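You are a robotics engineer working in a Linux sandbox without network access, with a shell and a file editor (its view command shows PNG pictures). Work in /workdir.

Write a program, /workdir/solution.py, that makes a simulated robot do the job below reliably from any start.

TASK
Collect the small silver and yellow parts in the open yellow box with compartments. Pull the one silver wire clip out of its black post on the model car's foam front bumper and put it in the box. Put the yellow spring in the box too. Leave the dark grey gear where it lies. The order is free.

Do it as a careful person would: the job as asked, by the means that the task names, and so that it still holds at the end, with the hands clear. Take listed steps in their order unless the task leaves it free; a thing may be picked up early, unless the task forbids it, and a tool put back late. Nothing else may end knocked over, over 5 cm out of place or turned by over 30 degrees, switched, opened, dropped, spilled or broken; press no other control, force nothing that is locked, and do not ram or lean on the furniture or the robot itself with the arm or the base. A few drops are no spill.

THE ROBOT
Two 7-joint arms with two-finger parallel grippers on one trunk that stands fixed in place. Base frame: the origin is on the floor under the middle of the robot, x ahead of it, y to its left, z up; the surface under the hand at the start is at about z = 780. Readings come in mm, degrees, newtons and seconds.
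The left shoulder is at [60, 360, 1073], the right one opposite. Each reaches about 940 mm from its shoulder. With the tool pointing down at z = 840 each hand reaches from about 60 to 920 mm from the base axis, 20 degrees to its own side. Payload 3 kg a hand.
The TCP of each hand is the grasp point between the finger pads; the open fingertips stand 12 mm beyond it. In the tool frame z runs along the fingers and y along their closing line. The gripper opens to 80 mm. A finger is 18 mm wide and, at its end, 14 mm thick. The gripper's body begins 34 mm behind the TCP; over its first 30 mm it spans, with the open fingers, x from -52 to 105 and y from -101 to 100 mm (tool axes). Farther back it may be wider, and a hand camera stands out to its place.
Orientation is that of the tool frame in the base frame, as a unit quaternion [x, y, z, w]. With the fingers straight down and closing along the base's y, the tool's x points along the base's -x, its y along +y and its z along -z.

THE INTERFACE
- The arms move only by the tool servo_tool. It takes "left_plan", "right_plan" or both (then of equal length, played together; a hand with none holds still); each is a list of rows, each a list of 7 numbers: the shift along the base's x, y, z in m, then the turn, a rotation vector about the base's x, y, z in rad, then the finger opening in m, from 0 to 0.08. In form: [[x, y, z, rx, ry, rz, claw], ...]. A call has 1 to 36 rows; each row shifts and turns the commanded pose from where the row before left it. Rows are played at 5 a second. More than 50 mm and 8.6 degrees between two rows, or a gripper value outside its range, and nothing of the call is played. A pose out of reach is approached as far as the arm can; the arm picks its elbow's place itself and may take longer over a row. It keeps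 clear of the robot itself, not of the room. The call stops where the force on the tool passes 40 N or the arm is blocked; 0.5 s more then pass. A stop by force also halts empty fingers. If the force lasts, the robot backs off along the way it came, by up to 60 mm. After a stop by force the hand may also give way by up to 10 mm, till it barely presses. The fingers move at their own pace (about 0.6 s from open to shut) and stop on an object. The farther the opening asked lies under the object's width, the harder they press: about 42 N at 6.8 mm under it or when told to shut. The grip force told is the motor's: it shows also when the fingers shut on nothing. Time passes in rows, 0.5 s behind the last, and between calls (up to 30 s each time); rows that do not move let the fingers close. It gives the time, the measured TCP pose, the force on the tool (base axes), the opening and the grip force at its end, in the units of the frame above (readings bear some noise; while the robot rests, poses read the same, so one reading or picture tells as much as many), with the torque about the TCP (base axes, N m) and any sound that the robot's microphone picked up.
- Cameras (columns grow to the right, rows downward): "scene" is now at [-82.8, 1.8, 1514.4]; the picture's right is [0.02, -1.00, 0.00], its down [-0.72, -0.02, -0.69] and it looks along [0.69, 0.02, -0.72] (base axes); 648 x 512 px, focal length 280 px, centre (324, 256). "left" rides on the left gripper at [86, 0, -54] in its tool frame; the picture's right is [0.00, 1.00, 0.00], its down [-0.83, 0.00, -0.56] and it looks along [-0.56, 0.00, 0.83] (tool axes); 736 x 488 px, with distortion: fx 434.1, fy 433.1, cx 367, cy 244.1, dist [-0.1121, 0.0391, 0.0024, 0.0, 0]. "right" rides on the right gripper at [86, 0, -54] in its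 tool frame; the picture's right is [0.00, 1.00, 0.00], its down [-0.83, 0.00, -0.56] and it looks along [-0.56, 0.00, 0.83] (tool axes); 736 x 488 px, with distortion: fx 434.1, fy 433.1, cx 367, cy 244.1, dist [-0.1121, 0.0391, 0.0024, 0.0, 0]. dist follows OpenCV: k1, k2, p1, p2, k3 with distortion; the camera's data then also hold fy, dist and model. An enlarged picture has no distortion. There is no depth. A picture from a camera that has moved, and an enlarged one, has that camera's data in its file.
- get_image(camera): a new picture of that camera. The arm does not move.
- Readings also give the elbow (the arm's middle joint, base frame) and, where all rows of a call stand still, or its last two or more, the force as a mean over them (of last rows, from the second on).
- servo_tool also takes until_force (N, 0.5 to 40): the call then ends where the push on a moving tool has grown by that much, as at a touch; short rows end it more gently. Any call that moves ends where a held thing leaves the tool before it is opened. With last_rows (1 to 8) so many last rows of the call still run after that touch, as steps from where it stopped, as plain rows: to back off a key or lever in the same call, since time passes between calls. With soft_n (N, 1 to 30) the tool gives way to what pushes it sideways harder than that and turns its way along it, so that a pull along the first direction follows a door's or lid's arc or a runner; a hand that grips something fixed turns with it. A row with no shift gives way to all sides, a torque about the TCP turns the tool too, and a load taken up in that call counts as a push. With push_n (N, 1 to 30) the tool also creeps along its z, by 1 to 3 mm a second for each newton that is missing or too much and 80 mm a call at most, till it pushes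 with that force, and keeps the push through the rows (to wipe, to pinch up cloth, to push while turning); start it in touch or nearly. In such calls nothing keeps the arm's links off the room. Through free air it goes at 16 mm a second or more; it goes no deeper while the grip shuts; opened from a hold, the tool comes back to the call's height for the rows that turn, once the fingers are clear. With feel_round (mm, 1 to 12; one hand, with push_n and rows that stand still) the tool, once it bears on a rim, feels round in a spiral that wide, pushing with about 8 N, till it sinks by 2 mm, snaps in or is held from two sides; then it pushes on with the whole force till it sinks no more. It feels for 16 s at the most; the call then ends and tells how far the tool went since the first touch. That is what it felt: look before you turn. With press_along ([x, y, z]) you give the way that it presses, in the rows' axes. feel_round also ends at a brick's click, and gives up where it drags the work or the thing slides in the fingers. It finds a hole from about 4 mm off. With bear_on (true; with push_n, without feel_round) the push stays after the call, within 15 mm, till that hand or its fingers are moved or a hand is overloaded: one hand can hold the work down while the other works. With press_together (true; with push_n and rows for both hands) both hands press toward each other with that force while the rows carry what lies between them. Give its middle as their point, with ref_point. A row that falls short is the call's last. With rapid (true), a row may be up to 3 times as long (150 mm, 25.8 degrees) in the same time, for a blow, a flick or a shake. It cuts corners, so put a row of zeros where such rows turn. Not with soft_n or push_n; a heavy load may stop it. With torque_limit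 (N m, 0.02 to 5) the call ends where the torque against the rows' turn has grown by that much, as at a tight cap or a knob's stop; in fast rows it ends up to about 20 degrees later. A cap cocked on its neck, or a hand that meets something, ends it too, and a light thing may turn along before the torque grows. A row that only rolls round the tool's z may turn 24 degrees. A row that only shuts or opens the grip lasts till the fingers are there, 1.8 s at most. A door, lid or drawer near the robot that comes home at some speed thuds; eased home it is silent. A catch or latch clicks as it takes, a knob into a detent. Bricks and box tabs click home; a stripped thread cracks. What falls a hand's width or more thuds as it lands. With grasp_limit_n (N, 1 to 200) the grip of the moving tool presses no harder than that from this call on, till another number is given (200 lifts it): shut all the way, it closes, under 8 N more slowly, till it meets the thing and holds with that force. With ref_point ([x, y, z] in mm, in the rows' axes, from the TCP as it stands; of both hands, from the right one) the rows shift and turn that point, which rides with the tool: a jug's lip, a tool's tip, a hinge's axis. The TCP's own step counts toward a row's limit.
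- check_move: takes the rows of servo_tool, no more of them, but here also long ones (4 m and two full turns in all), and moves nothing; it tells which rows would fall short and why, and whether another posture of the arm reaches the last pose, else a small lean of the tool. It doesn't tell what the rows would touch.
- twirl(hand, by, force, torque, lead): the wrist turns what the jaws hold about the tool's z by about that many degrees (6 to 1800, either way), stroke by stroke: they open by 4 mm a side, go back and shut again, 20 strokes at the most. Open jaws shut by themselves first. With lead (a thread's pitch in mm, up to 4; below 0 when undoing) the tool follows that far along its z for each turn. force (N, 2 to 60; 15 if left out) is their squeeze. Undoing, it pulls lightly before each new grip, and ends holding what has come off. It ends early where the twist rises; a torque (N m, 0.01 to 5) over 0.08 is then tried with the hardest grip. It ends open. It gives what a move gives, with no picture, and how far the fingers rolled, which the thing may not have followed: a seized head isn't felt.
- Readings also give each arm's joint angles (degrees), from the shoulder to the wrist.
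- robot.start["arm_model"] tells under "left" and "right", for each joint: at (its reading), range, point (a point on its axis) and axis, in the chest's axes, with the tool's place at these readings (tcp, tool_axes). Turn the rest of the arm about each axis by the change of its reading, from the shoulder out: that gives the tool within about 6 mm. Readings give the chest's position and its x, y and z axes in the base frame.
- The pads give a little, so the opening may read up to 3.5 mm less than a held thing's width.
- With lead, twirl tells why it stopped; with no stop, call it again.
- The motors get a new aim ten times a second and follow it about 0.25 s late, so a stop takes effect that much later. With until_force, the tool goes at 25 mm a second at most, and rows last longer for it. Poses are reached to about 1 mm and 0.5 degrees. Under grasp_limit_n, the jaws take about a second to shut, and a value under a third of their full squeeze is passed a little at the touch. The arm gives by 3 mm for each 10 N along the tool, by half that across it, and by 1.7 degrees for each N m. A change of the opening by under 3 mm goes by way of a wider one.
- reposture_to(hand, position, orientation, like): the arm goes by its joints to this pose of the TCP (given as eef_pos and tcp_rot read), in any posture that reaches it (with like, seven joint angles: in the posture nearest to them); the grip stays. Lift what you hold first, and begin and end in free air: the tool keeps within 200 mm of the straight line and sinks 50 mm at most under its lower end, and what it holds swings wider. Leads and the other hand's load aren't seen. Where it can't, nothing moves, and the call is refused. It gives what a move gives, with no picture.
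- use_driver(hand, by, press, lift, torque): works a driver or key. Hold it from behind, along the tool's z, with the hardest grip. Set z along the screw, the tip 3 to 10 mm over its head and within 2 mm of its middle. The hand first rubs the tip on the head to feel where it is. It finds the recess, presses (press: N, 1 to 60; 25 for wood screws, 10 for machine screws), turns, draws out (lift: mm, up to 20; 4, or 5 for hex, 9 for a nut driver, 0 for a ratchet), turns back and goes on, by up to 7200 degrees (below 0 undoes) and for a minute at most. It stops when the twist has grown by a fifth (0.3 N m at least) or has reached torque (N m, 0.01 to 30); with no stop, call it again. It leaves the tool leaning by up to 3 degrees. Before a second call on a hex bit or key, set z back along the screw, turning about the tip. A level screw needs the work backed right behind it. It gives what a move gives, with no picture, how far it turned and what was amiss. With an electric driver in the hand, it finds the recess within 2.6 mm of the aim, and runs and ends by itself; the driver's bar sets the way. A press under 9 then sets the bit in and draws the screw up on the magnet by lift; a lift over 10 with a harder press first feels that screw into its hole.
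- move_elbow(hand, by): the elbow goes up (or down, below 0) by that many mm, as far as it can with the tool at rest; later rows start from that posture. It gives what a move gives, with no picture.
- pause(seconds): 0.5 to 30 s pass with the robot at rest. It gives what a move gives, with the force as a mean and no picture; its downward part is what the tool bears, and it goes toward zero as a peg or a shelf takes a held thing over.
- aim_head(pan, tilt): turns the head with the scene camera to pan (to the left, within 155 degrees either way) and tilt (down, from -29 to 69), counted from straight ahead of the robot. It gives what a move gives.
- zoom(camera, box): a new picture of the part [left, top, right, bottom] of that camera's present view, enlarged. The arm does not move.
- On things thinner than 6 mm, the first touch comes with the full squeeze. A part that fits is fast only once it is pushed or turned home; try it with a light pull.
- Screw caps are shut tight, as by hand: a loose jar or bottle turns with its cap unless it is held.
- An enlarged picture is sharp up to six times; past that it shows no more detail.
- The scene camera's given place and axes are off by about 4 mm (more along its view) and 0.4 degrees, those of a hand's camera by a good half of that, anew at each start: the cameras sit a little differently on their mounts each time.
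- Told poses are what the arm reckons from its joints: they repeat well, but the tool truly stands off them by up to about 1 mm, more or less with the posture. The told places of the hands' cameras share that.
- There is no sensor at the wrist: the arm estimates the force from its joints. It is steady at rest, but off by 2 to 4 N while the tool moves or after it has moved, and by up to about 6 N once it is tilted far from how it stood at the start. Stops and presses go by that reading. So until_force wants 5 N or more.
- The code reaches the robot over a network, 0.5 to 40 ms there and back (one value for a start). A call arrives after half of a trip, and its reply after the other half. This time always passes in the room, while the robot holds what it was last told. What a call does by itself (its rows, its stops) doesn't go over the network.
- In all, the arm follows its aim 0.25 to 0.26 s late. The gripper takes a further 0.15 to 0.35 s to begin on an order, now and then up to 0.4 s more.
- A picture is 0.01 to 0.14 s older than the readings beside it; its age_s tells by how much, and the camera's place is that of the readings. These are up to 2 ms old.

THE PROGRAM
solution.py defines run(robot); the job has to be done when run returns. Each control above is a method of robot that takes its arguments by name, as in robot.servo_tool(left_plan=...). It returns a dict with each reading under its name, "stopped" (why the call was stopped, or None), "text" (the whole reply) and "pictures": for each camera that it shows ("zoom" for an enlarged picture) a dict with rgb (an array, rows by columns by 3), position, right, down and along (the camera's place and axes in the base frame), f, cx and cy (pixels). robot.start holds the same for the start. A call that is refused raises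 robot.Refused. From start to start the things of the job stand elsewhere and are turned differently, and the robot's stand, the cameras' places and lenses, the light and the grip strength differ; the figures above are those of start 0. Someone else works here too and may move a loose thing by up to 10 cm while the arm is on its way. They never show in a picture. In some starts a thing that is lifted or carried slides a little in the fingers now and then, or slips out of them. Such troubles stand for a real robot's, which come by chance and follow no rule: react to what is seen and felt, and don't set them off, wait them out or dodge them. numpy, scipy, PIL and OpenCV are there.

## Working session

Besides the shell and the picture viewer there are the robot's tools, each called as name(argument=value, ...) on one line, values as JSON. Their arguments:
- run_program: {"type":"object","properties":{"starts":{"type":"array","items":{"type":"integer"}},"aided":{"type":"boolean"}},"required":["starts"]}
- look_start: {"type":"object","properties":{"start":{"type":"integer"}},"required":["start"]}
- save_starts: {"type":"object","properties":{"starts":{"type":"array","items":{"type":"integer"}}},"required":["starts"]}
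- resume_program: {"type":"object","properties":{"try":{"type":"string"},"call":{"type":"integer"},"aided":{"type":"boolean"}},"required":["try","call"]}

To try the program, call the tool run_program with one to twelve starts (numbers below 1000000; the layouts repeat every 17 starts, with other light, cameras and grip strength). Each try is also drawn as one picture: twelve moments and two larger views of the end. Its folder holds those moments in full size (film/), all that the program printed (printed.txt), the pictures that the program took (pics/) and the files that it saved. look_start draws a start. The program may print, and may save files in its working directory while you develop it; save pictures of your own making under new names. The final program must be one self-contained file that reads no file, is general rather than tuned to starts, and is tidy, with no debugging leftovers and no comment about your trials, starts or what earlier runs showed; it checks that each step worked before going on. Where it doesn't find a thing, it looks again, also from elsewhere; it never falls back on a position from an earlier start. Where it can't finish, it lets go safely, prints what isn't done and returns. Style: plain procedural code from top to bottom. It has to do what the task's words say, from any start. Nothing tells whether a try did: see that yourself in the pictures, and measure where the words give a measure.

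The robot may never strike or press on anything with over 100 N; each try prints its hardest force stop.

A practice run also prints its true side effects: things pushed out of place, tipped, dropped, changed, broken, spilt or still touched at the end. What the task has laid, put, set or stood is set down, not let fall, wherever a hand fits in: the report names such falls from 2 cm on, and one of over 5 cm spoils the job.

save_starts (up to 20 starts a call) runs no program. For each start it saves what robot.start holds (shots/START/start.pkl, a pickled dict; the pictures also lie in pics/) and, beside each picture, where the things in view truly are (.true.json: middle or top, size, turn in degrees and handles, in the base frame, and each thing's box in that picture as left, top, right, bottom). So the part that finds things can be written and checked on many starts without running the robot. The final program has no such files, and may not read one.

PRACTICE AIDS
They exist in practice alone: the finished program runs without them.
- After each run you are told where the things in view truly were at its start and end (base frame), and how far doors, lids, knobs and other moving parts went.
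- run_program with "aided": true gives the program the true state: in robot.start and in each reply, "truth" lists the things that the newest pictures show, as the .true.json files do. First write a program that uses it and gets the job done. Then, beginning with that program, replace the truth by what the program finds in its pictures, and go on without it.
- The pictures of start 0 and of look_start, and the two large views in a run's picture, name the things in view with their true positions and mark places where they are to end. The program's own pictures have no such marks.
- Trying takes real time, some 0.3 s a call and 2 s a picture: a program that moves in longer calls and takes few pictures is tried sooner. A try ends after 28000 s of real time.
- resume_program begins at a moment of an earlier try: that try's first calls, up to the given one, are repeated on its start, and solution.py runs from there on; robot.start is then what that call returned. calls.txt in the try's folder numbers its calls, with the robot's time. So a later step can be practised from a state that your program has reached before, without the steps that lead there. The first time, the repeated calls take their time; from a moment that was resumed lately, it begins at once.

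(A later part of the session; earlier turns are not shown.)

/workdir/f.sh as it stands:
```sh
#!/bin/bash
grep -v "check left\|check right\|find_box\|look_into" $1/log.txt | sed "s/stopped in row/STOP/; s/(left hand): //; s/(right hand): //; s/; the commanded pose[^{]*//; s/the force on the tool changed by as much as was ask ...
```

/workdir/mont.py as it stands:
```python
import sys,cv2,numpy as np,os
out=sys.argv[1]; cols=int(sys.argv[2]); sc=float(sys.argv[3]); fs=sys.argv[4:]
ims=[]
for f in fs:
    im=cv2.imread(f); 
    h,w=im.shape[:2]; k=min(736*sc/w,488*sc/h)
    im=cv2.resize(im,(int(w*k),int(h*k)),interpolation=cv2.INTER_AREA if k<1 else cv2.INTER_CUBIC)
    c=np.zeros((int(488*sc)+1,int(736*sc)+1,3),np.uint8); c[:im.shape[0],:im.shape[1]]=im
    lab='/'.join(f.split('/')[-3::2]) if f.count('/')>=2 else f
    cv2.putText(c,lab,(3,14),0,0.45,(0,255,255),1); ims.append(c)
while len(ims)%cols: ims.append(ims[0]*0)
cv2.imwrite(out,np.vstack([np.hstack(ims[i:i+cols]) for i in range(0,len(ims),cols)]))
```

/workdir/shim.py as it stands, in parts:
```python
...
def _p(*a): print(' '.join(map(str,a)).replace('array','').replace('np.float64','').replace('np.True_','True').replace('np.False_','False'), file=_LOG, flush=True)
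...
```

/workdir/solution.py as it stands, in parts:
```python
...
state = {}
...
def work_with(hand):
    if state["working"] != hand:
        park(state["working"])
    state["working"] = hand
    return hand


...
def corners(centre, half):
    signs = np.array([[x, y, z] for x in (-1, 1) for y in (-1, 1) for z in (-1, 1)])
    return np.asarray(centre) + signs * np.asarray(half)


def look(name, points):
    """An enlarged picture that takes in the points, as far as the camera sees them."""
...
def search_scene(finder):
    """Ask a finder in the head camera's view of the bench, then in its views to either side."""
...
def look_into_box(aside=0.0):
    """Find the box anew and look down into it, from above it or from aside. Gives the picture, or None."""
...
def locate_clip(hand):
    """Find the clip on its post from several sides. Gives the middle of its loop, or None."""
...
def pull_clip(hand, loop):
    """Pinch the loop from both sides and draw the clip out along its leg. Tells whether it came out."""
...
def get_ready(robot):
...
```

```bash
cd /workdir && P=runs/050_start61/pics; python3 mont.py v/f61.png 3 0.7 $P/021_zoom.png $P/024_zoom.png $P/027_zoom.png $P/045_zoom.png $P/050_zoom.png $P/056_zoom.png $P/063_zoom.png $P/070_zoom.png $P/075_zoom.png; cat mk.sh; sed -n 1,60p e_rec.py
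```

```text
#!/bin/bash
# practice: library + shim + an experiment file
cat src/p*.py > m.py; cat m.py "$1" shim.py > solution.py; python3 -m py_compile solution.py
def true_of(name):
    return np.array(_T[name][0])
def lay(hand, rng):
    hub = state["car"]["hub"]; car = car_points()
    for _ in range(2000):
        at = hub + [rng.uniform(-50, 90), rng.uniform(90, 250), rng.uniform(-50, 30)]
        yaw, pitch = rng.uniform(-90, 30), rng.choice([0, 22])
        lead = np.array([-50, 60, 0.])
        if not 4 < off_points(at, car) < 135 or (at[0] > hub[0] and at[1] < hub[1] + 110): continue
        if not way_is_clear(car, at, at + lead, yaw, pitch, 30) or not way_is_clear(car, at + lead, at + lead + 150 * UP, yaw, pitch, 30): continue
        if not in_reach(hand, (at + lead, yaw, pitch), (at, yaw, pitch)): continue
        travel(hand, at + lead, yaw, pitch); move(hand, at, yaw, pitch, 15)
        set_fingers(hand, 20); state["last_seen"] = tool_pose(hand)[0]
        move(hand, at + lead, yaw, pitch, 15)
        return
def run(robot):
    get_ready(robot); state["car"] = search_scene(find_car); look_into_box()
    rng = np.random.default_rng(int(abs(state["box"][0]) * 1000))
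    state["tried"] = []; hand = "left"; load = clip_from_post(); hub = state["car"]["hub"]
    bumper = np.r_[(hub + [50, 90, 0])[:2], BUMPER_TOP]
    for k in range(5):
        kind = 'laid'
        state["last_seen"] = tool_pose(hand)[0]
        if load and holds(hand, load): lay(hand, rng)
        else: kind = 'slipped'
        look_down(hand, np.r_[state["last_seen"][:2], BENCH], 110)
        _p('CASE', kind, true_of('body clip') - hub * [1, 1, 0], _T['body clip'][1:3], 'offcar', round(off_points(true_of('body clip'), car_points())))
        for n in range(7):
            pose = search_bench(clip_on_bench, state["last_seen"], [bumper])
            if pose is None: _p('RES not found'); return
            err = pose['at'] - true_of('body clip')
            hand = take_hand(pose["at"], state["box"]); _G[0] = None; load = pick_up(hand, CLIP, pose, clip_on_bench)
            _p('RES', err[:2], round(pose['match'], 2), hand, _G[0], load is not None, true_of('body clip') - hub * [1, 1, 0], _T['body clip'][1:3])
            if load is not None: break
            if _G[0] is None and n > 1: return
        else: return
    put_in_box(hand, load); _p('RES in box', seen_in_box(clip_in_box), true_of('body clip'))
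_G = [None]; _close_on = close_on
def close_on(hand, part, grasp):
    _close_on(hand, part, grasp); _G[0] = (grasp['kind'], round(grasp['opening']), 'lead' * int(grasp['lead'].any()), 'gap', gap(hand), 'dz', round(tool_pose(hand)[0][2] - grasp['position'][2], 1))
```

View /workdir/v/f61.png

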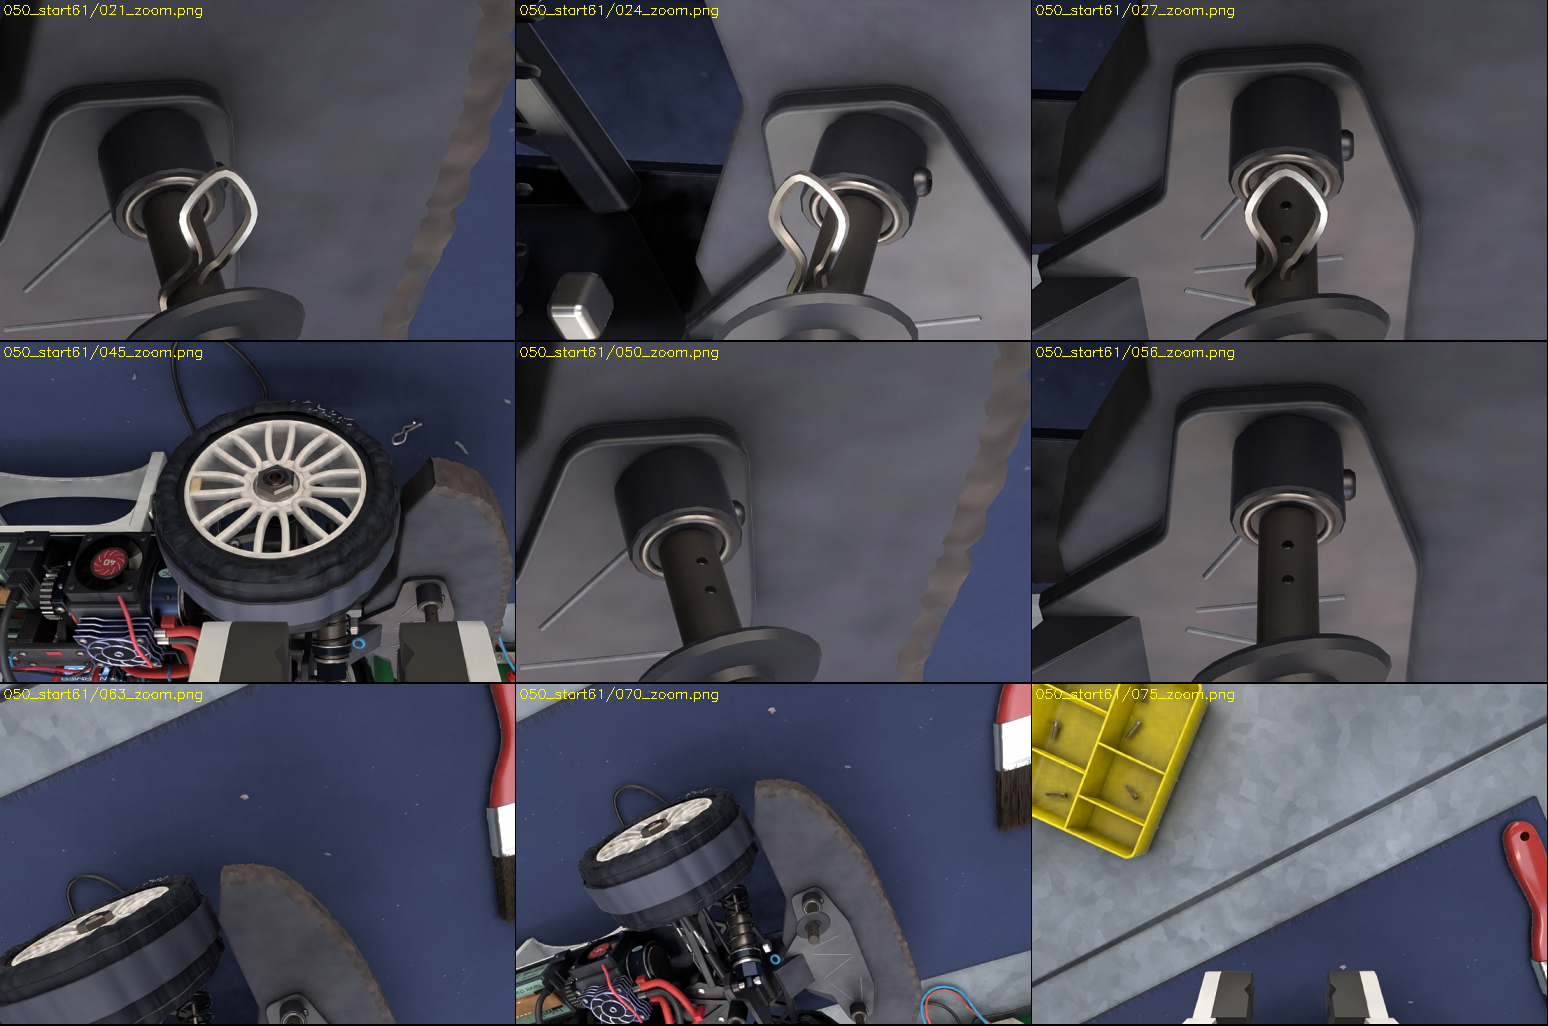

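```bash
cd /workdir && cp solution.py final_v8.py && cat > e_pull.py <<'EOF'
def run(robot):
    get_ready(robot); state["car"] = search_scene(find_car); look_into_box()
    loop = locate_clip(work_with("left"))
    _p("LOOP", loop, "hub", state["car"]["hub"])
    _p("PULL", pull_clip("left", loop))
    look("left", corners(state["car"]["hub"] + [50, 80, -50], 90))
EOF
./mk.sh e_pull.py
```

```text
(no output)
```

run_program(starts=[61], aided=true)

```text
start 61: the program ran to its end; ended at 44 s after 31 calls; force stops 0; side effects: none; picture: runs/051_start61/film.png
truly, at the start (base frame, mm): front left body pad middle [790.0, 87.0, 922.0], turned to -0.0 degrees (shut -12.0, open 12.0); body clip middle [786.0, 87.0, 912.0], turned -90.0 degrees; parts tray middle [391.0, 5.0, 795.0], turned 128.0 degrees; shock spring middle [520.0, -210.0, 802.0], turned -90.0 degrees; rear left wheel nut middle [700.0, -326.0, 880.0], turned -90.0 degrees; rear left body pad middle [750.0, -384.0, 955.0], turned to -0.0 degrees (shut -12.0, open 12.0); rear left wheel hub middle [711.0, -326.0, 880.0], turned to 0.0 degrees (shut 0.0, open 360.0); rear left wheel middle [722.0, -326.0, 880.0], turned -90.0 degrees; rear left tyre warmer middle [721.0, -326.0, 879.0], turned -90.0 degrees; black battery plug middle [788.0, -154.0, 888.0], turned -90.0 degrees; left battery strap middle [803.0, -215.0, 881.0], turned to -0.0 degrees (shut 0.0, open 100.0); motor fan rotor middle [779.0, -100.0, 876.0], turned to 0.0 degrees (shut 0.0, open 360.0); black battery lead middle [836.0, -131.0, 923.0]; battery pack middle [803.0, -220.0, 867.0], turned -90.0 degrees; front left wheel nut middle [700.0, 4.0, 880.0], turned -90.0 degrees; pinion gear middle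 [460.0, -310.0, 787.0], turned -90.0 degrees
truly, at the end (base frame, mm): front left body pad middle [790.0, 87.0, 922.0], turned to -2.5 degrees (shut -12.0, open 12.0); body clip middle [782.0, 87.0, 911.0], turned -99.0 degrees; parts tray middle [391.0, 5.0, 795.0], turned 128.0 degrees; shock spring middle [520.0, -210.0, 802.0], turned -90.0 degrees; front left steering knuckle middle [732.0, 4.0, 882.0], turned to 0.0 degrees (shut -18.0, open 18.0); front left wheel middle [722.0, 4.0, 880.0], turned -90.0 degrees; front left tyre warmer middle [722.0, 4.0, 879.0], turned -90.0 degrees; front left wheel hub middle [712.0, 4.0, 880.0], turned to -0.0 degrees (shut 0.0, open 360.0); front left wheel nut middle [700.0, 4.0, 880.0], turned -90.0 degrees; middle body pad middle [851.0, -1.0, 943.0], turned to -0.0 degrees (shut -4.0, open 44.0); front right body pad middle [910.0, 87.0, 922.0], turned to -0.0 degrees (shut -12.0, open 12.0); car power button middle [887.0, -36.0, 902.0], slid to -0.0 (shut 0.0, open 2.0); plastic shaving middle [776.0, 121.0, 784.0], turned -140.0 degrees; leaf crumb middle [734.0, 143.0, 784.0], turned -112.0 degrees; motor fan rotor middle [779.0, -100.0, 876.0], turned to 0.0 degrees (shut 0.0, open 360.0); model race car middle [846.0, -147.0, 949.0], turned -90.0 degrees
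truly, parts that move: front left body pad turns from -12 (shut) to 12 (open) degrees: -0 at the start, -2.5 to -0 on the way, -2.5 at the end; rear left body pad turns from -12 (shut) to 12 (open) degrees: -0 at the start, -0 to -0 on the way, -0 at the end; rear left wheel hub turns from 0 (shut) to 360 (open) degrees: 0 at the start, 0 to 0 on the way, 0 at the end; left battery strap turns from 0 (shut) to 100 (open) degrees: -0 at the start, -0 to -0 on the way, -0 at the end; motor fan rotor turns from 0 (shut) to 360 (open) degrees: 0 at the start, 0 to 0 on the way, 0 at the end; front left wheel hub turns from 0 (shut) to 360 (open) degrees: -0 at the start, -0 to -0 on the way, -0 at the end; front left steering knuckle turns from -18 (shut) to 18 (open) degrees: 0 at the start, 0 to 0 on the way, 0 at the end; car power button slides from 0 (shut) to 2 (open) mm: -0 at the start, -0 to -0 on the way, -0 at the end
```

```bash
cd /workdir && cp final_v8.py solution.py; ./f.sh runs/051_start61 20 40 330
```

```text
#21 t28.2 l n3 [758.1, 87.1, 954.4] F [0.9, 0.2, -1.3] w 23.5 0.0 q7 29.2 
 look left 23
 fit_loop -> [776.4 87.2 912.8] 1.6s
LOOP [776.4 87.2 912.8] hub [700. 4. 880.]
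#24 t31.7 l n1 [763.5, 87.6, 948.8] F [0.7, -1.3, -1.5] w 23.5 0.0 q7 28.8 
#25 t33.6 l n7 [770.6, 86.3, 917.7] F [-1.3, -1.2, 0.9] w 23.5 0.2 q7 29.3 
#26 t36.3 l n5 [770.6, 86.5, 917.8] F [-0.9, 0.0, 1.3] w 9.0 7.8 q7 29.3 {body clip: ([786.0, 87.0, 912.0], -89.0, 90, [908.0, 916.0])}
#27 t38.0 l n5 [762.4, 86.0, 919.7] F [-1.7, -1.2, 1.5] w 1.3 11.6 q7 29.5 STOP 5 the held thing left the tool{body clip: ([782.0, 86.0, 912.0], -131.0, 101, [903.0, 922.0])}
#28 t40.0 l n5 [762.4, 86.1, 918.8] F [-0.2, -0.9, -0.4] w 20.2 0.0 q7 29.5 {body clip: ([782.0, 87.0, 911.0], -99.0, 99, [904.0, 918.0])}
#29 t42.5 l n10 [748.9, 85.4, 981.8] F [0.9, -2.0, -2.5] w 20.2 0.0 q7 29.0 
 pull_clip -> False 22.2s
PULL False
 look left 31
END {front left body pad: ([790.0, 87.0, 922.0], None, None, None), body clip: ([782.0, 87.0, 911.0], -99.0, 99, [904.0, 918.0]), parts tray: ([391.0, 5.0, 795.0], 128.0, 0, [780.0, 811.0]), shock spring: ([520.0, -210.0, 802.0], -90.0, 0, [780.0, 825.0]), pinion gear: ([460.0, -310.0, 787.0], -90.0, 0, [780.0, 795.0]), model ra
```

```bash
cd /workdir && cat > solution.py <<'EOF'
def run(robot):
    s = robot.start
    print(s["clock"], s["left_eef_pos"], s["left_wrist_force"], "w", s["left_width"], s["left_grasp_force"], s.get("stopped"))
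    r = robot.zoom(camera="left", box=[250, 200, 490, 360])
    r2 = robot.get_image(camera="left")
    for t in r.get("truth", []):
        if t["name"] == "body clip": print(t["centre"], t.get("yaw"), t.get("tilt"), t.get("foot_top_z"))
EOF
```

```text
(no output)
```

resume_program(try="050_start61", call=27, aided=true)

```text
start 61: the program ran to its end; ended at 38 s after 2 calls; force stops 0; side effects: clip is still touched; picture: runs/052_start61/film.png
truly, at the start (base frame, mm): front left body pad middle [790.0, 87.0, 922.0], turned to -0.0 degrees (shut -12.0, open 12.0); body clip middle [786.0, 87.0, 912.0], turned -90.0 degrees; parts tray middle [391.0, 5.0, 795.0], turned 128.0 degrees; shock spring middle [520.0, -210.0, 802.0], turned -90.0 degrees; rear left wheel nut middle [700.0, -326.0, 880.0], turned -90.0 degrees; rear left body pad middle [750.0, -384.0, 955.0], turned to -0.0 degrees (shut -12.0, open 12.0); rear left wheel hub middle [711.0, -326.0, 880.0], turned to 0.0 degrees (shut 0.0, open 360.0); rear left wheel middle [722.0, -326.0, 880.0], turned -90.0 degrees; rear left tyre warmer middle [721.0, -326.0, 879.0], turned -90.0 degrees; black battery plug middle [788.0, -154.0, 888.0], turned -90.0 degrees; left battery strap middle [803.0, -215.0, 881.0], turned to -0.0 degrees (shut 0.0, open 100.0); motor fan rotor middle [779.0, -100.0, 876.0], turned to 0.0 degrees (shut 0.0, open 360.0); black battery lead middle [836.0, -131.0, 923.0]; battery pack middle [803.0, -220.0, 867.0], turned -90.0 degrees; front left wheel nut middle [700.0, 4.0, 880.0], turned -90.0 degrees; pinion gear middle [460.0, -310.0, 787.0], turned -90.0 degrees
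truly, at the end (base frame, mm): front left body pad middle [790.0, 87.0, 922.0], turned to 1.0 degrees (shut -12.0, open 12.0); body clip middle [778.0, 88.0, 912.0], turned -91.0 degrees; parts tray middle [391.0, 5.0, 795.0], turned 128.0 degrees; shock spring middle [520.0, -210.0, 802.0], turned -90.0 degrees; front left steering knuckle middle [732.0, 4.0, 882.0], turned to 0.0 degrees (shut -18.0, open 18.0); front left wheel middle [722.0, 4.0, 880.0], turned -90.0 degrees; front left tyre warmer middle [722.0, 4.0, 879.0], turned -90.0 degrees; front left wheel hub middle [712.0, 4.0, 880.0], turned to -0.0 degrees (shut 0.0, open 360.0); front left wheel nut middle [700.0, 4.0, 880.0], turned -90.0 degrees; leaf crumb middle [734.0, 143.0, 784.0], turned -112.0 degrees; car power button middle [887.0, -36.0, 902.0], slid to -0.0 (shut 0.0, open 2.0); motor fan rotor middle [779.0, -100.0, 876.0], turned to 0.0 degrees (shut 0.0, open 360.0); model race car middle [846.0, -147.0, 949.0], turned -90.0 degrees; front left warmer lead middle [841.0, -69.0, 787.0]; front right steering knuckle middle [968.0, 4.0, 882.0], turned to -0.0 degrees (shut -18.0, open 18.0); black battery lead middle [836.0, -131.0, 923.0]
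truly, parts that move: front left body pad turns from -12 (shut) to 12 (open) degrees: -0 at the start, -0 to 1.1 on the way, 1 at the end; rear left body pad turns from -12 (shut) to 12 (open) degrees: -0 at the start, -0 to -0 on the way, -0 at the end; rear left wheel hub turns from 0 (shut) to 360 (open) degrees: 0 at the start, 0 to 0 on the way, 0 at the end; left battery strap turns from 0 (shut) to 100 (open) degrees: -0 at the start, -0 to -0 on the way, -0 at the end; motor fan rotor turns from 0 (shut) to 360 (open) degrees: 0 at the start, 0 to 0 on the way, 0 at the end; front left wheel hub turns from 0 (shut) to 360 (open) degrees: -0 at the start, -0 to -0 on the way, -0 at the end; front left steering knuckle turns from -18 (shut) to 18 (open) degrees: 0 at the start, 0 to 0 on the way, 0 at the end; front right steering knuckle turns from -18 (shut) to 18 (open) degrees: -0 at the start, -0 to -0 on the way, -0 at the end
37.7 [762.2, 87.6, 917.7] [0.5, -1.0, 0.6] w 9.0 8.5 None
[778.0, 88.0, 912.0] -91.0 90 [908.0, 916.0]
```

resume_program(try="050_start61", call=28, aided=true)

```text
start 61: the program ran to its end; ended at 39 s after 2 calls; force stops 0; side effects: clip is still touched; picture: runs/053_start61/film.png
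truly, at the start (base frame, mm): front left body pad middle [790.0, 87.0, 922.0], turned to -0.0 degrees (shut -12.0, open 12.0); body clip middle [786.0, 87.0, 912.0], turned -90.0 degrees; parts tray middle [391.0, 5.0, 795.0], turned 128.0 degrees; shock spring middle [520.0, -210.0, 802.0], turned -90.0 degrees; rear left wheel nut middle [700.0, -326.0, 880.0], turned -90.0 degrees; rear left body pad middle [750.0, -384.0, 955.0], turned to -0.0 degrees (shut -12.0, open 12.0); rear left wheel hub middle [711.0, -326.0, 880.0], turned to 0.0 degrees (shut 0.0, open 360.0); rear left wheel middle [722.0, -326.0, 880.0], turned -90.0 degrees; rear left tyre warmer middle [721.0, -326.0, 879.0], turned -90.0 degrees; black battery plug middle [788.0, -154.0, 888.0], turned -90.0 degrees; left battery strap middle [803.0, -215.0, 881.0], turned to -0.0 degrees (shut 0.0, open 100.0); motor fan rotor middle [779.0, -100.0, 876.0], turned to 0.0 degrees (shut 0.0, open 360.0); black battery lead middle [836.0, -131.0, 923.0]; battery pack middle [803.0, -220.0, 867.0], turned -90.0 degrees; front left wheel nut middle [700.0, 4.0, 880.0], turned -90.0 degrees; pinion gear middle [460.0, -310.0, 787.0], turned -90.0 degrees
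truly, at the end (base frame, mm): front left body pad middle [790.0, 87.0, 922.0], turned to 1.0 degrees (shut -12.0, open 12.0); body clip middle [769.0, 87.0, 912.0], turned -91.0 degrees; parts tray middle [391.0, 5.0, 795.0], turned 128.0 degrees; shock spring middle [520.0, -210.0, 802.0], turned -90.0 degrees; front left steering knuckle middle [732.0, 4.0, 882.0], turned to 0.0 degrees (shut -18.0, open 18.0); front left wheel middle [722.0, 4.0, 880.0], turned -90.0 degrees; front left tyre warmer middle [722.0, 4.0, 879.0], turned -90.0 degrees; front left wheel hub middle [712.0, 4.0, 880.0], turned to -0.0 degrees (shut 0.0, open 360.0); front left wheel nut middle [700.0, 4.0, 880.0], turned -90.0 degrees; leaf crumb middle [734.0, 143.0, 784.0], turned -112.0 degrees; car power button middle [887.0, -36.0, 902.0], slid to -0.0 (shut 0.0, open 2.0); motor fan rotor middle [779.0, -100.0, 876.0], turned to 0.0 degrees (shut 0.0, open 360.0); model race car middle [846.0, -147.0, 949.0], turned -90.0 degrees; front left warmer lead middle [841.0, -69.0, 787.0]; front right steering knuckle middle [968.0, 4.0, 882.0], turned to -0.0 degrees (shut -18.0, open 18.0); black battery lead middle [836.0, -131.0, 923.0]
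truly, parts that move: front left body pad turns from -12 (shut) to 12 (open) degrees: -0 at the start, -0 to 1 on the way, 1 at the end; rear left body pad turns from -12 (shut) to 12 (open) degrees: -0 at the start, -0 to -0 on the way, -0 at the end; rear left wheel hub turns from 0 (shut) to 360 (open) degrees: 0 at the start, 0 to 0 on the way, 0 at the end; left battery strap turns from 0 (shut) to 100 (open) degrees: -0 at the start, -0 to -0 on the way, -0 at the end; motor fan rotor turns from 0 (shut) to 360 (open) degrees: 0 at the start, 0 to 0 on the way, 0 at the end; car power button slides from 0 (shut) to 2 (open) mm: -0 at the start, -0 to -0 on the way, -0 at the end; front right steering knuckle turns from -18 (shut) to 18 (open) degrees: -0 at the start, -0 to -0 on the way, -0 at the end; front left steering knuckle turns from -18 (shut) to 18 (open) degrees: 0 at the start, 0 to 0 on the way, 0 at the end
39.2 [753.5, 87.0, 917.8] [0.9, -0.7, -0.5] w 9.0 8.5 None
[769.0, 87.0, 912.0] -91.0 91 [908.0, 916.0]
```

resume_program(try="050_start61", call=29, aided=true)

```text
start 61: the program ran to its end; ended at 41 s after 2 calls; force stops 0; side effects: none; picture: runs/054_start61/film.png
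truly, at the start (base frame, mm): front left body pad middle [790.0, 87.0, 922.0], turned to -0.0 degrees (shut -12.0, open 12.0); body clip middle [786.0, 87.0, 912.0], turned -90.0 degrees; parts tray middle [391.0, 5.0, 795.0], turned 128.0 degrees; shock spring middle [520.0, -210.0, 802.0], turned -90.0 degrees; rear left wheel nut middle [700.0, -326.0, 880.0], turned -90.0 degrees; rear left body pad middle [750.0, -384.0, 955.0], turned to -0.0 degrees (shut -12.0, open 12.0); rear left wheel hub middle [711.0, -326.0, 880.0], turned to 0.0 degrees (shut 0.0, open 360.0); rear left wheel middle [722.0, -326.0, 880.0], turned -90.0 degrees; rear left tyre warmer middle [721.0, -326.0, 879.0], turned -90.0 degrees; black battery plug middle [788.0, -154.0, 888.0], turned -90.0 degrees; left battery strap middle [803.0, -215.0, 881.0], turned to -0.0 degrees (shut 0.0, open 100.0); motor fan rotor middle [779.0, -100.0, 876.0], turned to 0.0 degrees (shut 0.0, open 360.0); black battery lead middle [836.0, -131.0, 923.0]; battery pack middle [803.0, -220.0, 867.0], turned -90.0 degrees; front left wheel nut middle [700.0, 4.0, 880.0], turned -90.0 degrees; pinion gear middle [460.0, -310.0, 787.0], turned -90.0 degrees
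truly, at the end (base frame, mm): front left body pad middle [790.0, 87.0, 922.0], turned to 1.0 degrees (shut -12.0, open 12.0); body clip middle [767.0, 87.0, 884.0], turned -93.0 degrees; parts tray middle [391.0, 5.0, 795.0], turned 128.0 degrees; shock spring middle [520.0, -210.0, 802.0], turned -90.0 degrees; front left steering knuckle middle [732.0, 4.0, 882.0], turned to 0.0 degrees (shut -18.0, open 18.0); front left wheel middle [722.0, 4.0, 880.0], turned -90.0 degrees; front left tyre warmer middle [722.0, 4.0, 879.0], turned -90.0 degrees; front left wheel hub middle [712.0, 4.0, 880.0], turned to -0.0 degrees (shut 0.0, open 360.0); front left wheel nut middle [700.0, 4.0, 880.0], turned -90.0 degrees; leaf crumb middle [734.0, 143.0, 784.0], turned -112.0 degrees; car power button middle [887.0, -36.0, 902.0], slid to -0.0 (shut 0.0, open 2.0); motor fan rotor middle [779.0, -100.0, 876.0], turned to 0.0 degrees (shut 0.0, open 360.0); model race car middle [846.0, -147.0, 949.0], turned -90.0 degrees; front left warmer lead middle [841.0, -69.0, 787.0]; black battery lead middle [836.0, -131.0, 923.0]; dusting brush middle [730.0, 290.0, 791.0], turned -4.0 degrees
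truly, parts that move: front left body pad turns from -12 (shut) to 12 (open) degrees: -0 at the start, -0 to 1 on the way, 1 at the end; rear left body pad turns from -12 (shut) to 12 (open) degrees: -0 at the start, -0 to -0 on the way, -0 at the end; rear left wheel hub turns from 0 (shut) to 360 (open) degrees: 0 at the start, 0 to 0 on the way, 0 at the end; left battery strap turns from 0 (shut) to 100 (open) degrees: -0 at the start, -0 to -0 on the way, -0 at the end; motor fan rotor turns from 0 (shut) to 360 (open) degrees: 0 at the start, 0 to 0 on the way, 0 at the end; car power button slides from 0 (shut) to 2 (open) mm: -0 at the start, -0 to -0 on the way, -0 at the end; front right steering knuckle turns from -18 (shut) to 18 (open) degrees: -0 at the start, -0 to -0 on the way, -0 at the end; front left steering knuckle turns from -18 (shut) to 18 (open) degrees: 0 at the start, 0 to 0 on the way, 0 at the end
41.1 [753.5, 87.0, 917.7] [1.0, -1.1, -0.5] w 20.2 0.1 None
[767.0, 87.0, 884.0] -93.0 81 [876.0, 891.0]
```

```bash
cd /workdir && cp final_v8.py solution.py; ls runs | tail -4
```

```text
051_start61
052_start61
053_start61
054_start61
```

```bash
cd /workdir && cat > solution.py <<'EOF'
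def run(robot):
    s = robot.start
    print(s["clock"], s["left_eef_pos"], s["left_wrist_force"], "w", s["left_width"], s["left_grasp_force"], s.get("stopped"))
    print(s["text"][:1500])
EOF
```

```text
(no output)
```

resume_program(try="050_start61", call=26)

```text
start 61: the program ran to its end; ended at 36 s after 0 calls; force stops 0; side effects: clip is still touched; picture: runs/055_start61/film.png
truly, at the start (base frame, mm): front left body pad middle [790.0, 87.0, 922.0], turned to -0.0 degrees (shut -12.0, open 12.0); body clip middle [786.0, 87.0, 912.0], turned -90.0 degrees; parts tray middle [391.0, 5.0, 795.0], turned 128.0 degrees; shock spring middle [520.0, -210.0, 802.0], turned -90.0 degrees; rear left wheel nut middle [700.0, -326.0, 880.0], turned -90.0 degrees; rear left body pad middle [750.0, -384.0, 955.0], turned to -0.0 degrees (shut -12.0, open 12.0); rear left wheel hub middle [711.0, -326.0, 880.0], turned to 0.0 degrees (shut 0.0, open 360.0); rear left wheel middle [722.0, -326.0, 880.0], turned -90.0 degrees; rear left tyre warmer middle [721.0, -326.0, 879.0], turned -90.0 degrees; black battery plug middle [788.0, -154.0, 888.0], turned -90.0 degrees; left battery strap middle [803.0, -215.0, 881.0], turned to -0.0 degrees (shut 0.0, open 100.0); motor fan rotor middle [779.0, -100.0, 876.0], turned to 0.0 degrees (shut 0.0, open 360.0); black battery lead middle [836.0, -131.0, 923.0]; battery pack middle [803.0, -220.0, 867.0], turned -90.0 degrees; front left wheel nut middle [700.0, 4.0, 880.0], turned -90.0 degrees; pinion gear middle [460.0, -310.0, 787.0], turned -90.0 degrees
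truly, at the end (base frame, mm): front left body pad middle [790.0, 87.0, 922.0], turned to 1.1 degrees (shut -12.0, open 12.0); body clip middle [786.0, 87.0, 912.0], turned -90.0 degrees; parts tray middle [391.0, 5.0, 795.0], turned 128.0 degrees; shock spring middle [520.0, -210.0, 802.0], turned -90.0 degrees; front left steering knuckle middle [732.0, 4.0, 882.0], turned to 0.0 degrees (shut -18.0, open 18.0); front left tyre warmer middle [722.0, 4.0, 879.0], turned -90.0 degrees; front left wheel middle [722.0, 4.0, 880.0], turned -90.0 degrees; front left wheel hub middle [712.0, 4.0, 880.0], turned to -0.0 degrees (shut 0.0, open 360.0); front left wheel nut middle [700.0, 4.0, 880.0], turned -90.0 degrees; plastic shaving middle [776.0, 121.0, 784.0], turned -140.0 degrees; motor fan rotor middle [779.0, -100.0, 876.0], turned to 0.0 degrees (shut 0.0, open 360.0); model race car middle [846.0, -147.0, 949.0], turned -90.0 degrees; front left warmer lead middle [841.0, -69.0, 787.0]; front right steering knuckle middle [968.0, 4.0, 882.0], turned to -0.0 degrees (shut -18.0, open 18.0); front right tyre warmer middle [979.0, 4.0, 879.0], turned -90.0 degrees; black battery lead middle [836.0, -131.0, 923.0]
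truly, parts that move: front left body pad turns from -12 (shut) to 12 (open) degrees: -0 at the start, -0 to 1.1 on the way, 1.1 at the end; rear left body pad turns from -12 (shut) to 12 (open) degrees: -0 at the start, -0 to -0 on the way, -0 at the end; rear left wheel hub turns from 0 (shut) to 360 (open) degrees: 0 at the start, 0 to 0 on the way, 0 at the end; left battery strap turns from 0 (shut) to 100 (open) degrees: -0 at the start, -0 to -0 on the way, -0 at the end; motor fan rotor turns from 0 (shut) to 360 (open) degrees: 0 at the start, 0 to 0 on the way, 0 at the end; front left wheel hub turns from 0 (shut) to 360 (open) degrees: -0 at the start, -0 to -0 on the way, -0 at the end; front left steering knuckle turns from -18 (shut) to 18 (open) degrees: 0 at the start, 0 to 0 on the way, 0 at the end; front right steering knuckle turns from -18 (shut) to 18 (open) degrees: -0 at the start, -0 to -0 on the way, -0 at the end
36.1 [770.2, 87.0, 917.8] [-0.7, -1.9, 1.3] w 9.0 8.6 None
clock: 36.1
left_eef_pos: [770.2, 87.0, 917.8]
left_tcp_rot: [0.001, 0.995, -0.001, 0.104]
left_wrist_force: [-0.7, -1.9, 1.3]
left_mean force: [-0.62, -1.42, 1.14]
left_wrist_torque: [0.0, 0.06, -0.05]
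left_width: 9.0
left_grasp_force: 8.6
left_joint angles: [16.5, 42.0, 6.6, 82.7, -12.1, 44.9, 28.7]
left_elbow: [318.1, 272.9, 1252.9]
right_eef_pos: [379.8, -559.5, 1080.0]
right_tcp_rot: [0.001, 1.0, 0.0, 0.001]
right_wrist_force: [0.4, 0.5, -0.5]
right_mean force: [0.31, 0.5, -0.55]
right_wrist_torque: [-0.05, -0.06, -0.08]
right_width: 80.0
right_grasp_force: 0.1
right_joint angles: [-8.7, -33.1, -21.2, 147.4, -12.6, 64.4, -21.1]
right_elbow: [-52.1, -372.9, 1380.1]
left joints allow a turn about the tool's z of: [260.0, -120.0]
chest position: [-0.0, 0.2, 1072.8]
chest axes: [[1.0, 0.0, 0.0], [0.0, 1.0, 0.0], [0.0, 0.0, 1.0]]
head pan, tilt: [-0.1, 48.0]
```

resume_program(try="050_start61", call=28)

```text
start 61: the program ran to its end; ended at 39 s after 0 calls; force stops 0; side effects: clip is still touched; picture: runs/056_start61/film.png
truly, at the start (base frame, mm): front left body pad middle [790.0, 87.0, 922.0], turned to -0.0 degrees (shut -12.0, open 12.0); body clip middle [786.0, 87.0, 912.0], turned -90.0 degrees; parts tray middle [391.0, 5.0, 795.0], turned 128.0 degrees; shock spring middle [520.0, -210.0, 802.0], turned -90.0 degrees; rear left wheel nut middle [700.0, -326.0, 880.0], turned -90.0 degrees; rear left body pad middle [750.0, -384.0, 955.0], turned to -0.0 degrees (shut -12.0, open 12.0); rear left wheel hub middle [711.0, -326.0, 880.0], turned to 0.0 degrees (shut 0.0, open 360.0); rear left wheel middle [722.0, -326.0, 880.0], turned -90.0 degrees; rear left tyre warmer middle [721.0, -326.0, 879.0], turned -90.0 degrees; black battery plug middle [788.0, -154.0, 888.0], turned -90.0 degrees; left battery strap middle [803.0, -215.0, 881.0], turned to -0.0 degrees (shut 0.0, open 100.0); motor fan rotor middle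 [779.0, -100.0, 876.0], turned to 0.0 degrees (shut 0.0, open 360.0); black battery lead middle [836.0, -131.0, 923.0]; battery pack middle [803.0, -220.0, 867.0], turned -90.0 degrees; front left wheel nut middle [700.0, 4.0, 880.0], turned -90.0 degrees; pinion gear middle [460.0, -310.0, 787.0], turned -90.0 degrees
truly, at the end (base frame, mm): front left body pad middle [790.0, 87.0, 922.0], turned to 1.0 degrees (shut -12.0, open 12.0); body clip middle [769.0, 87.0, 912.0], turned -91.0 degrees; parts tray middle [391.0, 5.0, 795.0], turned 128.0 degrees; shock spring middle [520.0, -210.0, 802.0], turned -90.0 degrees; front left wheel middle [722.0, 4.0, 880.0], turned -90.0 degrees; front left tyre warmer middle [722.0, 4.0, 879.0], turned -90.0 degrees; leaf crumb middle [734.0, 143.0, 784.0], turned -112.0 degrees; car power button middle [887.0, -36.0, 902.0], slid to -0.0 (shut 0.0, open 2.0); motor fan rotor middle [779.0, -100.0, 876.0], turned to 0.0 degrees (shut 0.0, open 360.0); model race car middle [846.0, -147.0, 949.0], turned -90.0 degrees; front left warmer lead middle [841.0, -69.0, 787.0]; front right steering knuckle middle [968.0, 4.0, 882.0], turned to -0.0 degrees (shut -18.0, open 18.0); black battery lead middle [836.0, -131.0, 923.0]; dusting brush middle [730.0, 290.0, 791.0], turned -4.0 degrees; front right tyre warmer middle [979.0, 4.0, 879.0], turned -90.0 degrees; front right wheel middle [978.0, 4.0, 880.0], turned -90.0 degrees
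truly, parts that move: front left body pad turns from -12 (shut) to 12 (open) degrees: -0 at the start, -0 to 1 on the way, 1 at the end; rear left body pad turns from -12 (shut) to 12 (open) degrees: -0 at the start, -0 to -0 on the way, -0 at the end; rear left wheel hub turns from 0 (shut) to 360 (open) degrees: 0 at the start, 0 to 0 on the way, 0 at the end; left battery strap turns from 0 (shut) to 100 (open) degrees: -0 at the start, -0 to -0 on the way, -0 at the end; motor fan rotor turns from 0 (shut) to 360 (open) degrees: 0 at the start, 0 to 0 on the way, 0 at the end; car power button slides from 0 (shut) to 2 (open) mm: -0 at the start, -0 to -0 on the way, -0 at the end; front right steering knuckle turns from -18 (shut) to 18 (open) degrees: -0 at the start, -0 to -0 on the way, -0 at the end
39.2 [753.5, 87.0, 917.8] [0.9, -0.7, -0.5] w 9.0 8.5 None
clock: 39.2
left_eef_pos: [753.5, 87.0, 917.8]
left_tcp_rot: [0.002, 0.995, 0.003, 0.104]
left_wrist_force: [0.9, -0.7, -0.5]
left_wrist_torque: [0.03, 0.07, 0.02]
left_width: 9.0
left_grasp_force: 8.5
left_joint angles: [17.1, 39.1, 6.3, 87.6, -12.7, 43.1, 29.9]
left_elbow: [309.1, 273.9, 1267.2]
right_eef_pos: [379.9, -559.7, 1079.9]
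right_tcp_rot: [0.001, 1.0, 0.0, 0.001]
right_wrist_force: [-0.5, 0.5, -0.9]
right_wrist_torque: [0.03, -0.17, -0.08]
right_width: 80.0
right_grasp_force: 0.0
right_joint angles: [-8.7, -33.1, -21.2, 147.4, -12.6, 64.4, -21.1]
right_elbow: [-52.1, -372.9, 1380.0]
left joints allow a turn about the tool's z of: [260.0, -120.0]
chest position: [-0.0, 0.2, 1072.8]
chest axes: [[1.0, 0.0, 0.0], [0.0, 1.0, 0.0], [0.0, 0.0, 1.0]]
head pan, tilt: [-0.1, 48.0]
```

```bash
cd /workdir && cp final_v8.py solution.py; ls runs | tail -2
```

```text
055_start61
056_start61
```

```bash
cd /workdir && cat > solution.py <<'EOF'
def run(robot):
    s = robot.start
    print(s["clock"], s["left_eef_pos"], s["left_wrist_force"], "w", s["left_width"], s["left_grasp_force"], s.get("stopped"))
    r = robot.get_image(camera="left")
    for t in r.get("truth", []):
        if t["name"] == "body clip": print(t["centre"], t.get("yaw"), t.get("tilt"), t.get("foot_top_z"))
EOF
for r in runs/049_* runs/050_*; do echo -n "$r: "; awk 'NR>=24 && NR<=35 {printf "%s%.1f ", ($4=="servo_tool"?"":substr($4,1,1)), $2-p} {p=$2} END{print ""}' $r/calls.txt; done; head -3 runs/050_start61/calls.txt; ls runs/050_start61
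```

```text
runs/049_start41: 2.5 1.9 2.7 1.5 1.5 1.5 1.5 2.3 1.7 c0.4 4.7 p1.0 
runs/049_start42: 2.3 2.0 2.7 1.5 1.6 1.5 1.5 2.4 1.7 c0.4 2.2 1.8 
runs/049_start43: 2.5 1.9 2.5 1.6 1.5 1.5 1.5 2.3 1.7 c0.3 5.6 p1.0 
runs/049_start44: 2.5 1.9 2.5 1.5 1.5 1.5 1.5 2.3 1.7 c0.4 2.7 p1.0 
runs/049_start45: 2.4 2.0 2.5 1.5 1.5 1.6 1.5 2.3 1.7 c0.4 5.0 p1.0 
runs/049_start46: z0.0 2.4 1.9 3.0 1.5 1.5 1.5 1.5 2.3 1.8 c0.3 2.5 
runs/049_start47: 2.4 1.9 2.7 1.5 1.5 1.5 1.5 2.4 1.7 c0.3 3.1 p1.1 
runs/049_start48: 2.4 1.9 2.7 1.5 1.6 1.5 1.5 2.3 1.7 c0.4 4.1 p1.0 
runs/049_start49: 2.3 2.0 2.5 1.5 1.5 1.6 1.5 2.3 1.7 c0.4 5.9 p1.0 
runs/049_start50: z0.0 2.3 1.9 2.7 1.5 1.5 1.5 1.6 2.3 1.7 c0.3 3.9 
runs/049_start51: 2.5 1.9 2.8 1.5 1.6 1.5 1.6 2.3 1.8 c0.3 4.2 p1.0 
runs/049_start52: 2.4 1.9 2.8 1.5 1.6 1.5 1.5 2.4 1.7 c0.4 1.7 p1.1 
runs/050_start53: 2.2 1.9 2.9 1.6 1.5 1.5 1.5 2.3 1.8 c0.3 2.3 p1.1 
runs/050_start54: z0.0 2.2 1.9 2.5 1.5 1.6 1.5 1.6 1.7 2.5 0.7 4.5 
runs/050_start55: z0.0 2.4 1.9 2.5 1.5 1.5 1.5 1.5 2.3 1.8 1.7 c0.0 
runs/050_start56: z0.0 2.2 1.9 2.8 1.5 1.5 1.5 1.5 2.3 1.8 c0.3 6.7 
runs/050_start57: z0.0 2.5 1.9 2.7 1.5 1.5 1.6 1.5 2.3 1.7 c0.3 3.8 
runs/050_start58: 2.5 2.6 2.7 1.5 1.5 1.5 1.5 2.3 1.7 c0.4 4.7 p1.0 
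runs/050_start59: 2.5 1.9 2.5 1.5 1.5 1.6 1.5 2.3 1.7 c0.4 6.9 p1.0 
runs/050_start60: 2.3 1.9 2.7 1.5 1.6 1.5 1.5 2.3 1.8 c0.3 5.6 p1.0 
runs/050_start61: 2.3 1.9 2.7 1.6 1.8 1.9 2.5 0.8 4.7 z0.0 5.0 p1.1 
runs/050_start62: 2.2 1.9 2.8 1.5 1.5 1.6 1.5 2.3 1.7 c0.4 3.6 1.5 
runs/050_start63: z0.0 2.4 1.9 2.7 1.5 1.6 1.5 1.5 2.3 1.7 c0.4 4.8 
runs/050_start64: 2.3 1.9 3.0 1.5 1.5 1.6 1.5 2.3 1.8 c0.4 1.5 2.0 
1 3.5 s servo_tool
2 7.0 s servo_tool
3 8.2 s aim_head
calls.txt
film
film.png
pics
printed.txt
solution.py
```

resume_program(try="050_start61", call=36, aided=true)

```text
start 61: the program ran to its end; ended at 55 s after 1 calls; force stops 0; side effects: none; picture: runs/057_start61/film.png
truly, at the start (base frame, mm): front left body pad middle [790.0, 87.0, 922.0], turned to -0.0 degrees (shut -12.0, open 12.0); body clip middle [786.0, 87.0, 912.0], turned -90.0 degrees; parts tray middle [391.0, 5.0, 795.0], turned 128.0 degrees; shock spring middle [520.0, -210.0, 802.0], turned -90.0 degrees; rear left wheel nut middle [700.0, -326.0, 880.0], turned -90.0 degrees; rear left body pad middle [750.0, -384.0, 955.0], turned to -0.0 degrees (shut -12.0, open 12.0); rear left wheel hub middle [711.0, -326.0, 880.0], turned to 0.0 degrees (shut 0.0, open 360.0); rear left wheel middle [722.0, -326.0, 880.0], turned -90.0 degrees; rear left tyre warmer middle [721.0, -326.0, 879.0], turned -90.0 degrees; black battery plug middle [788.0, -154.0, 888.0], turned -90.0 degrees; left battery strap middle [803.0, -215.0, 881.0], turned to -0.0 degrees (shut 0.0, open 100.0); motor fan rotor middle [779.0, -100.0, 876.0], turned to 0.0 degrees (shut 0.0, open 360.0); black battery lead middle [836.0, -131.0, 923.0]; battery pack middle [803.0,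 -220.0, 867.0], turned -90.0 degrees; front left wheel nut middle [700.0, 4.0, 880.0], turned -90.0 degrees; pinion gear middle [460.0, -310.0, 787.0], turned -90.0 degrees
truly, at the end (base frame, mm): body clip middle [767.0, 87.0, 884.0], turned -93.0 degrees; parts tray middle [391.0, 5.0, 795.0], turned 128.0 degrees; shock spring middle [520.0, -210.0, 802.0], turned -90.0 degrees; front left wheel nut middle [700.0, 4.0, 880.0], turned -90.0 degrees; front left wheel hub middle [712.0, 4.0, 880.0], turned to -0.0 degrees (shut 0.0, open 360.0); front left wheel middle [722.0, 4.0, 880.0], turned -90.0 degrees; front left tyre warmer middle [722.0, 4.0, 879.0], turned -90.0 degrees; front left steering knuckle middle [732.0, 4.0, 882.0], turned to 0.0 degrees (shut -18.0, open 18.0); leaf crumb middle [671.0, 100.0, 784.0], turned -112.0 degrees; motor fan rotor middle [779.0, -100.0, 876.0], turned to 0.0 degrees (shut 0.0, open 360.0); middle body pad middle [851.0, -1.0, 943.0], turned to -0.0 degrees (shut -4.0, open 44.0); plastic shaving middle [712.0, -91.0, 784.0], turned -112.0 degrees; leaf crumb middle [734.0, 143.0, 784.0], turned -112.0 degrees; black battery plug middle [788.0, -154.0, 888.0], turned -90.0 degrees; black battery lead middle [836.0, -131.0, 923.0]; plastic shaving middle [776.0, 121.0, 784.0], turned -140.0 degrees
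truly, parts that move: front left body pad turns from -12 (shut) to 12 (open) degrees: -0 at the start, -0 to 1 on the way, 1 at the end; rear left body pad turns from -12 (shut) to 12 (open) degrees: -0 at the start, -0 to -0 on the way, -0 at the end; rear left wheel hub turns from 0 (shut) to 360 (open) degrees: 0 at the start, 0 to 0 on the way, 0 at the end; left battery strap turns from 0 (shut) to 100 (open) degrees: -0 at the start, -0 to -0 on the way, -0 at the end; motor fan rotor turns from 0 (shut) to 360 (open) degrees: 0 at the start, 0 to 0 on the way, 0 at the end; car power button slides from 0 (shut) to 2 (open) mm: -0 at the start, -0 to -0 on the way, -0 at the end; front right steering knuckle turns from -18 (shut) to 18 (open) degrees: -0 at the start, -0 to -0 on the way, -0 at the end; front left wheel hub turns from 0 (shut) to 360 (open) degrees: -0 at the start, -0 to -0 on the way, -0 at the end
55.2 [590.2, 35.2, 1024.8] [-1.3, -0.1, -2.4] w 20.2 0.1 None
[767.0, 87.0, 884.0] -93.0 81 [876.0, 891.0]
```

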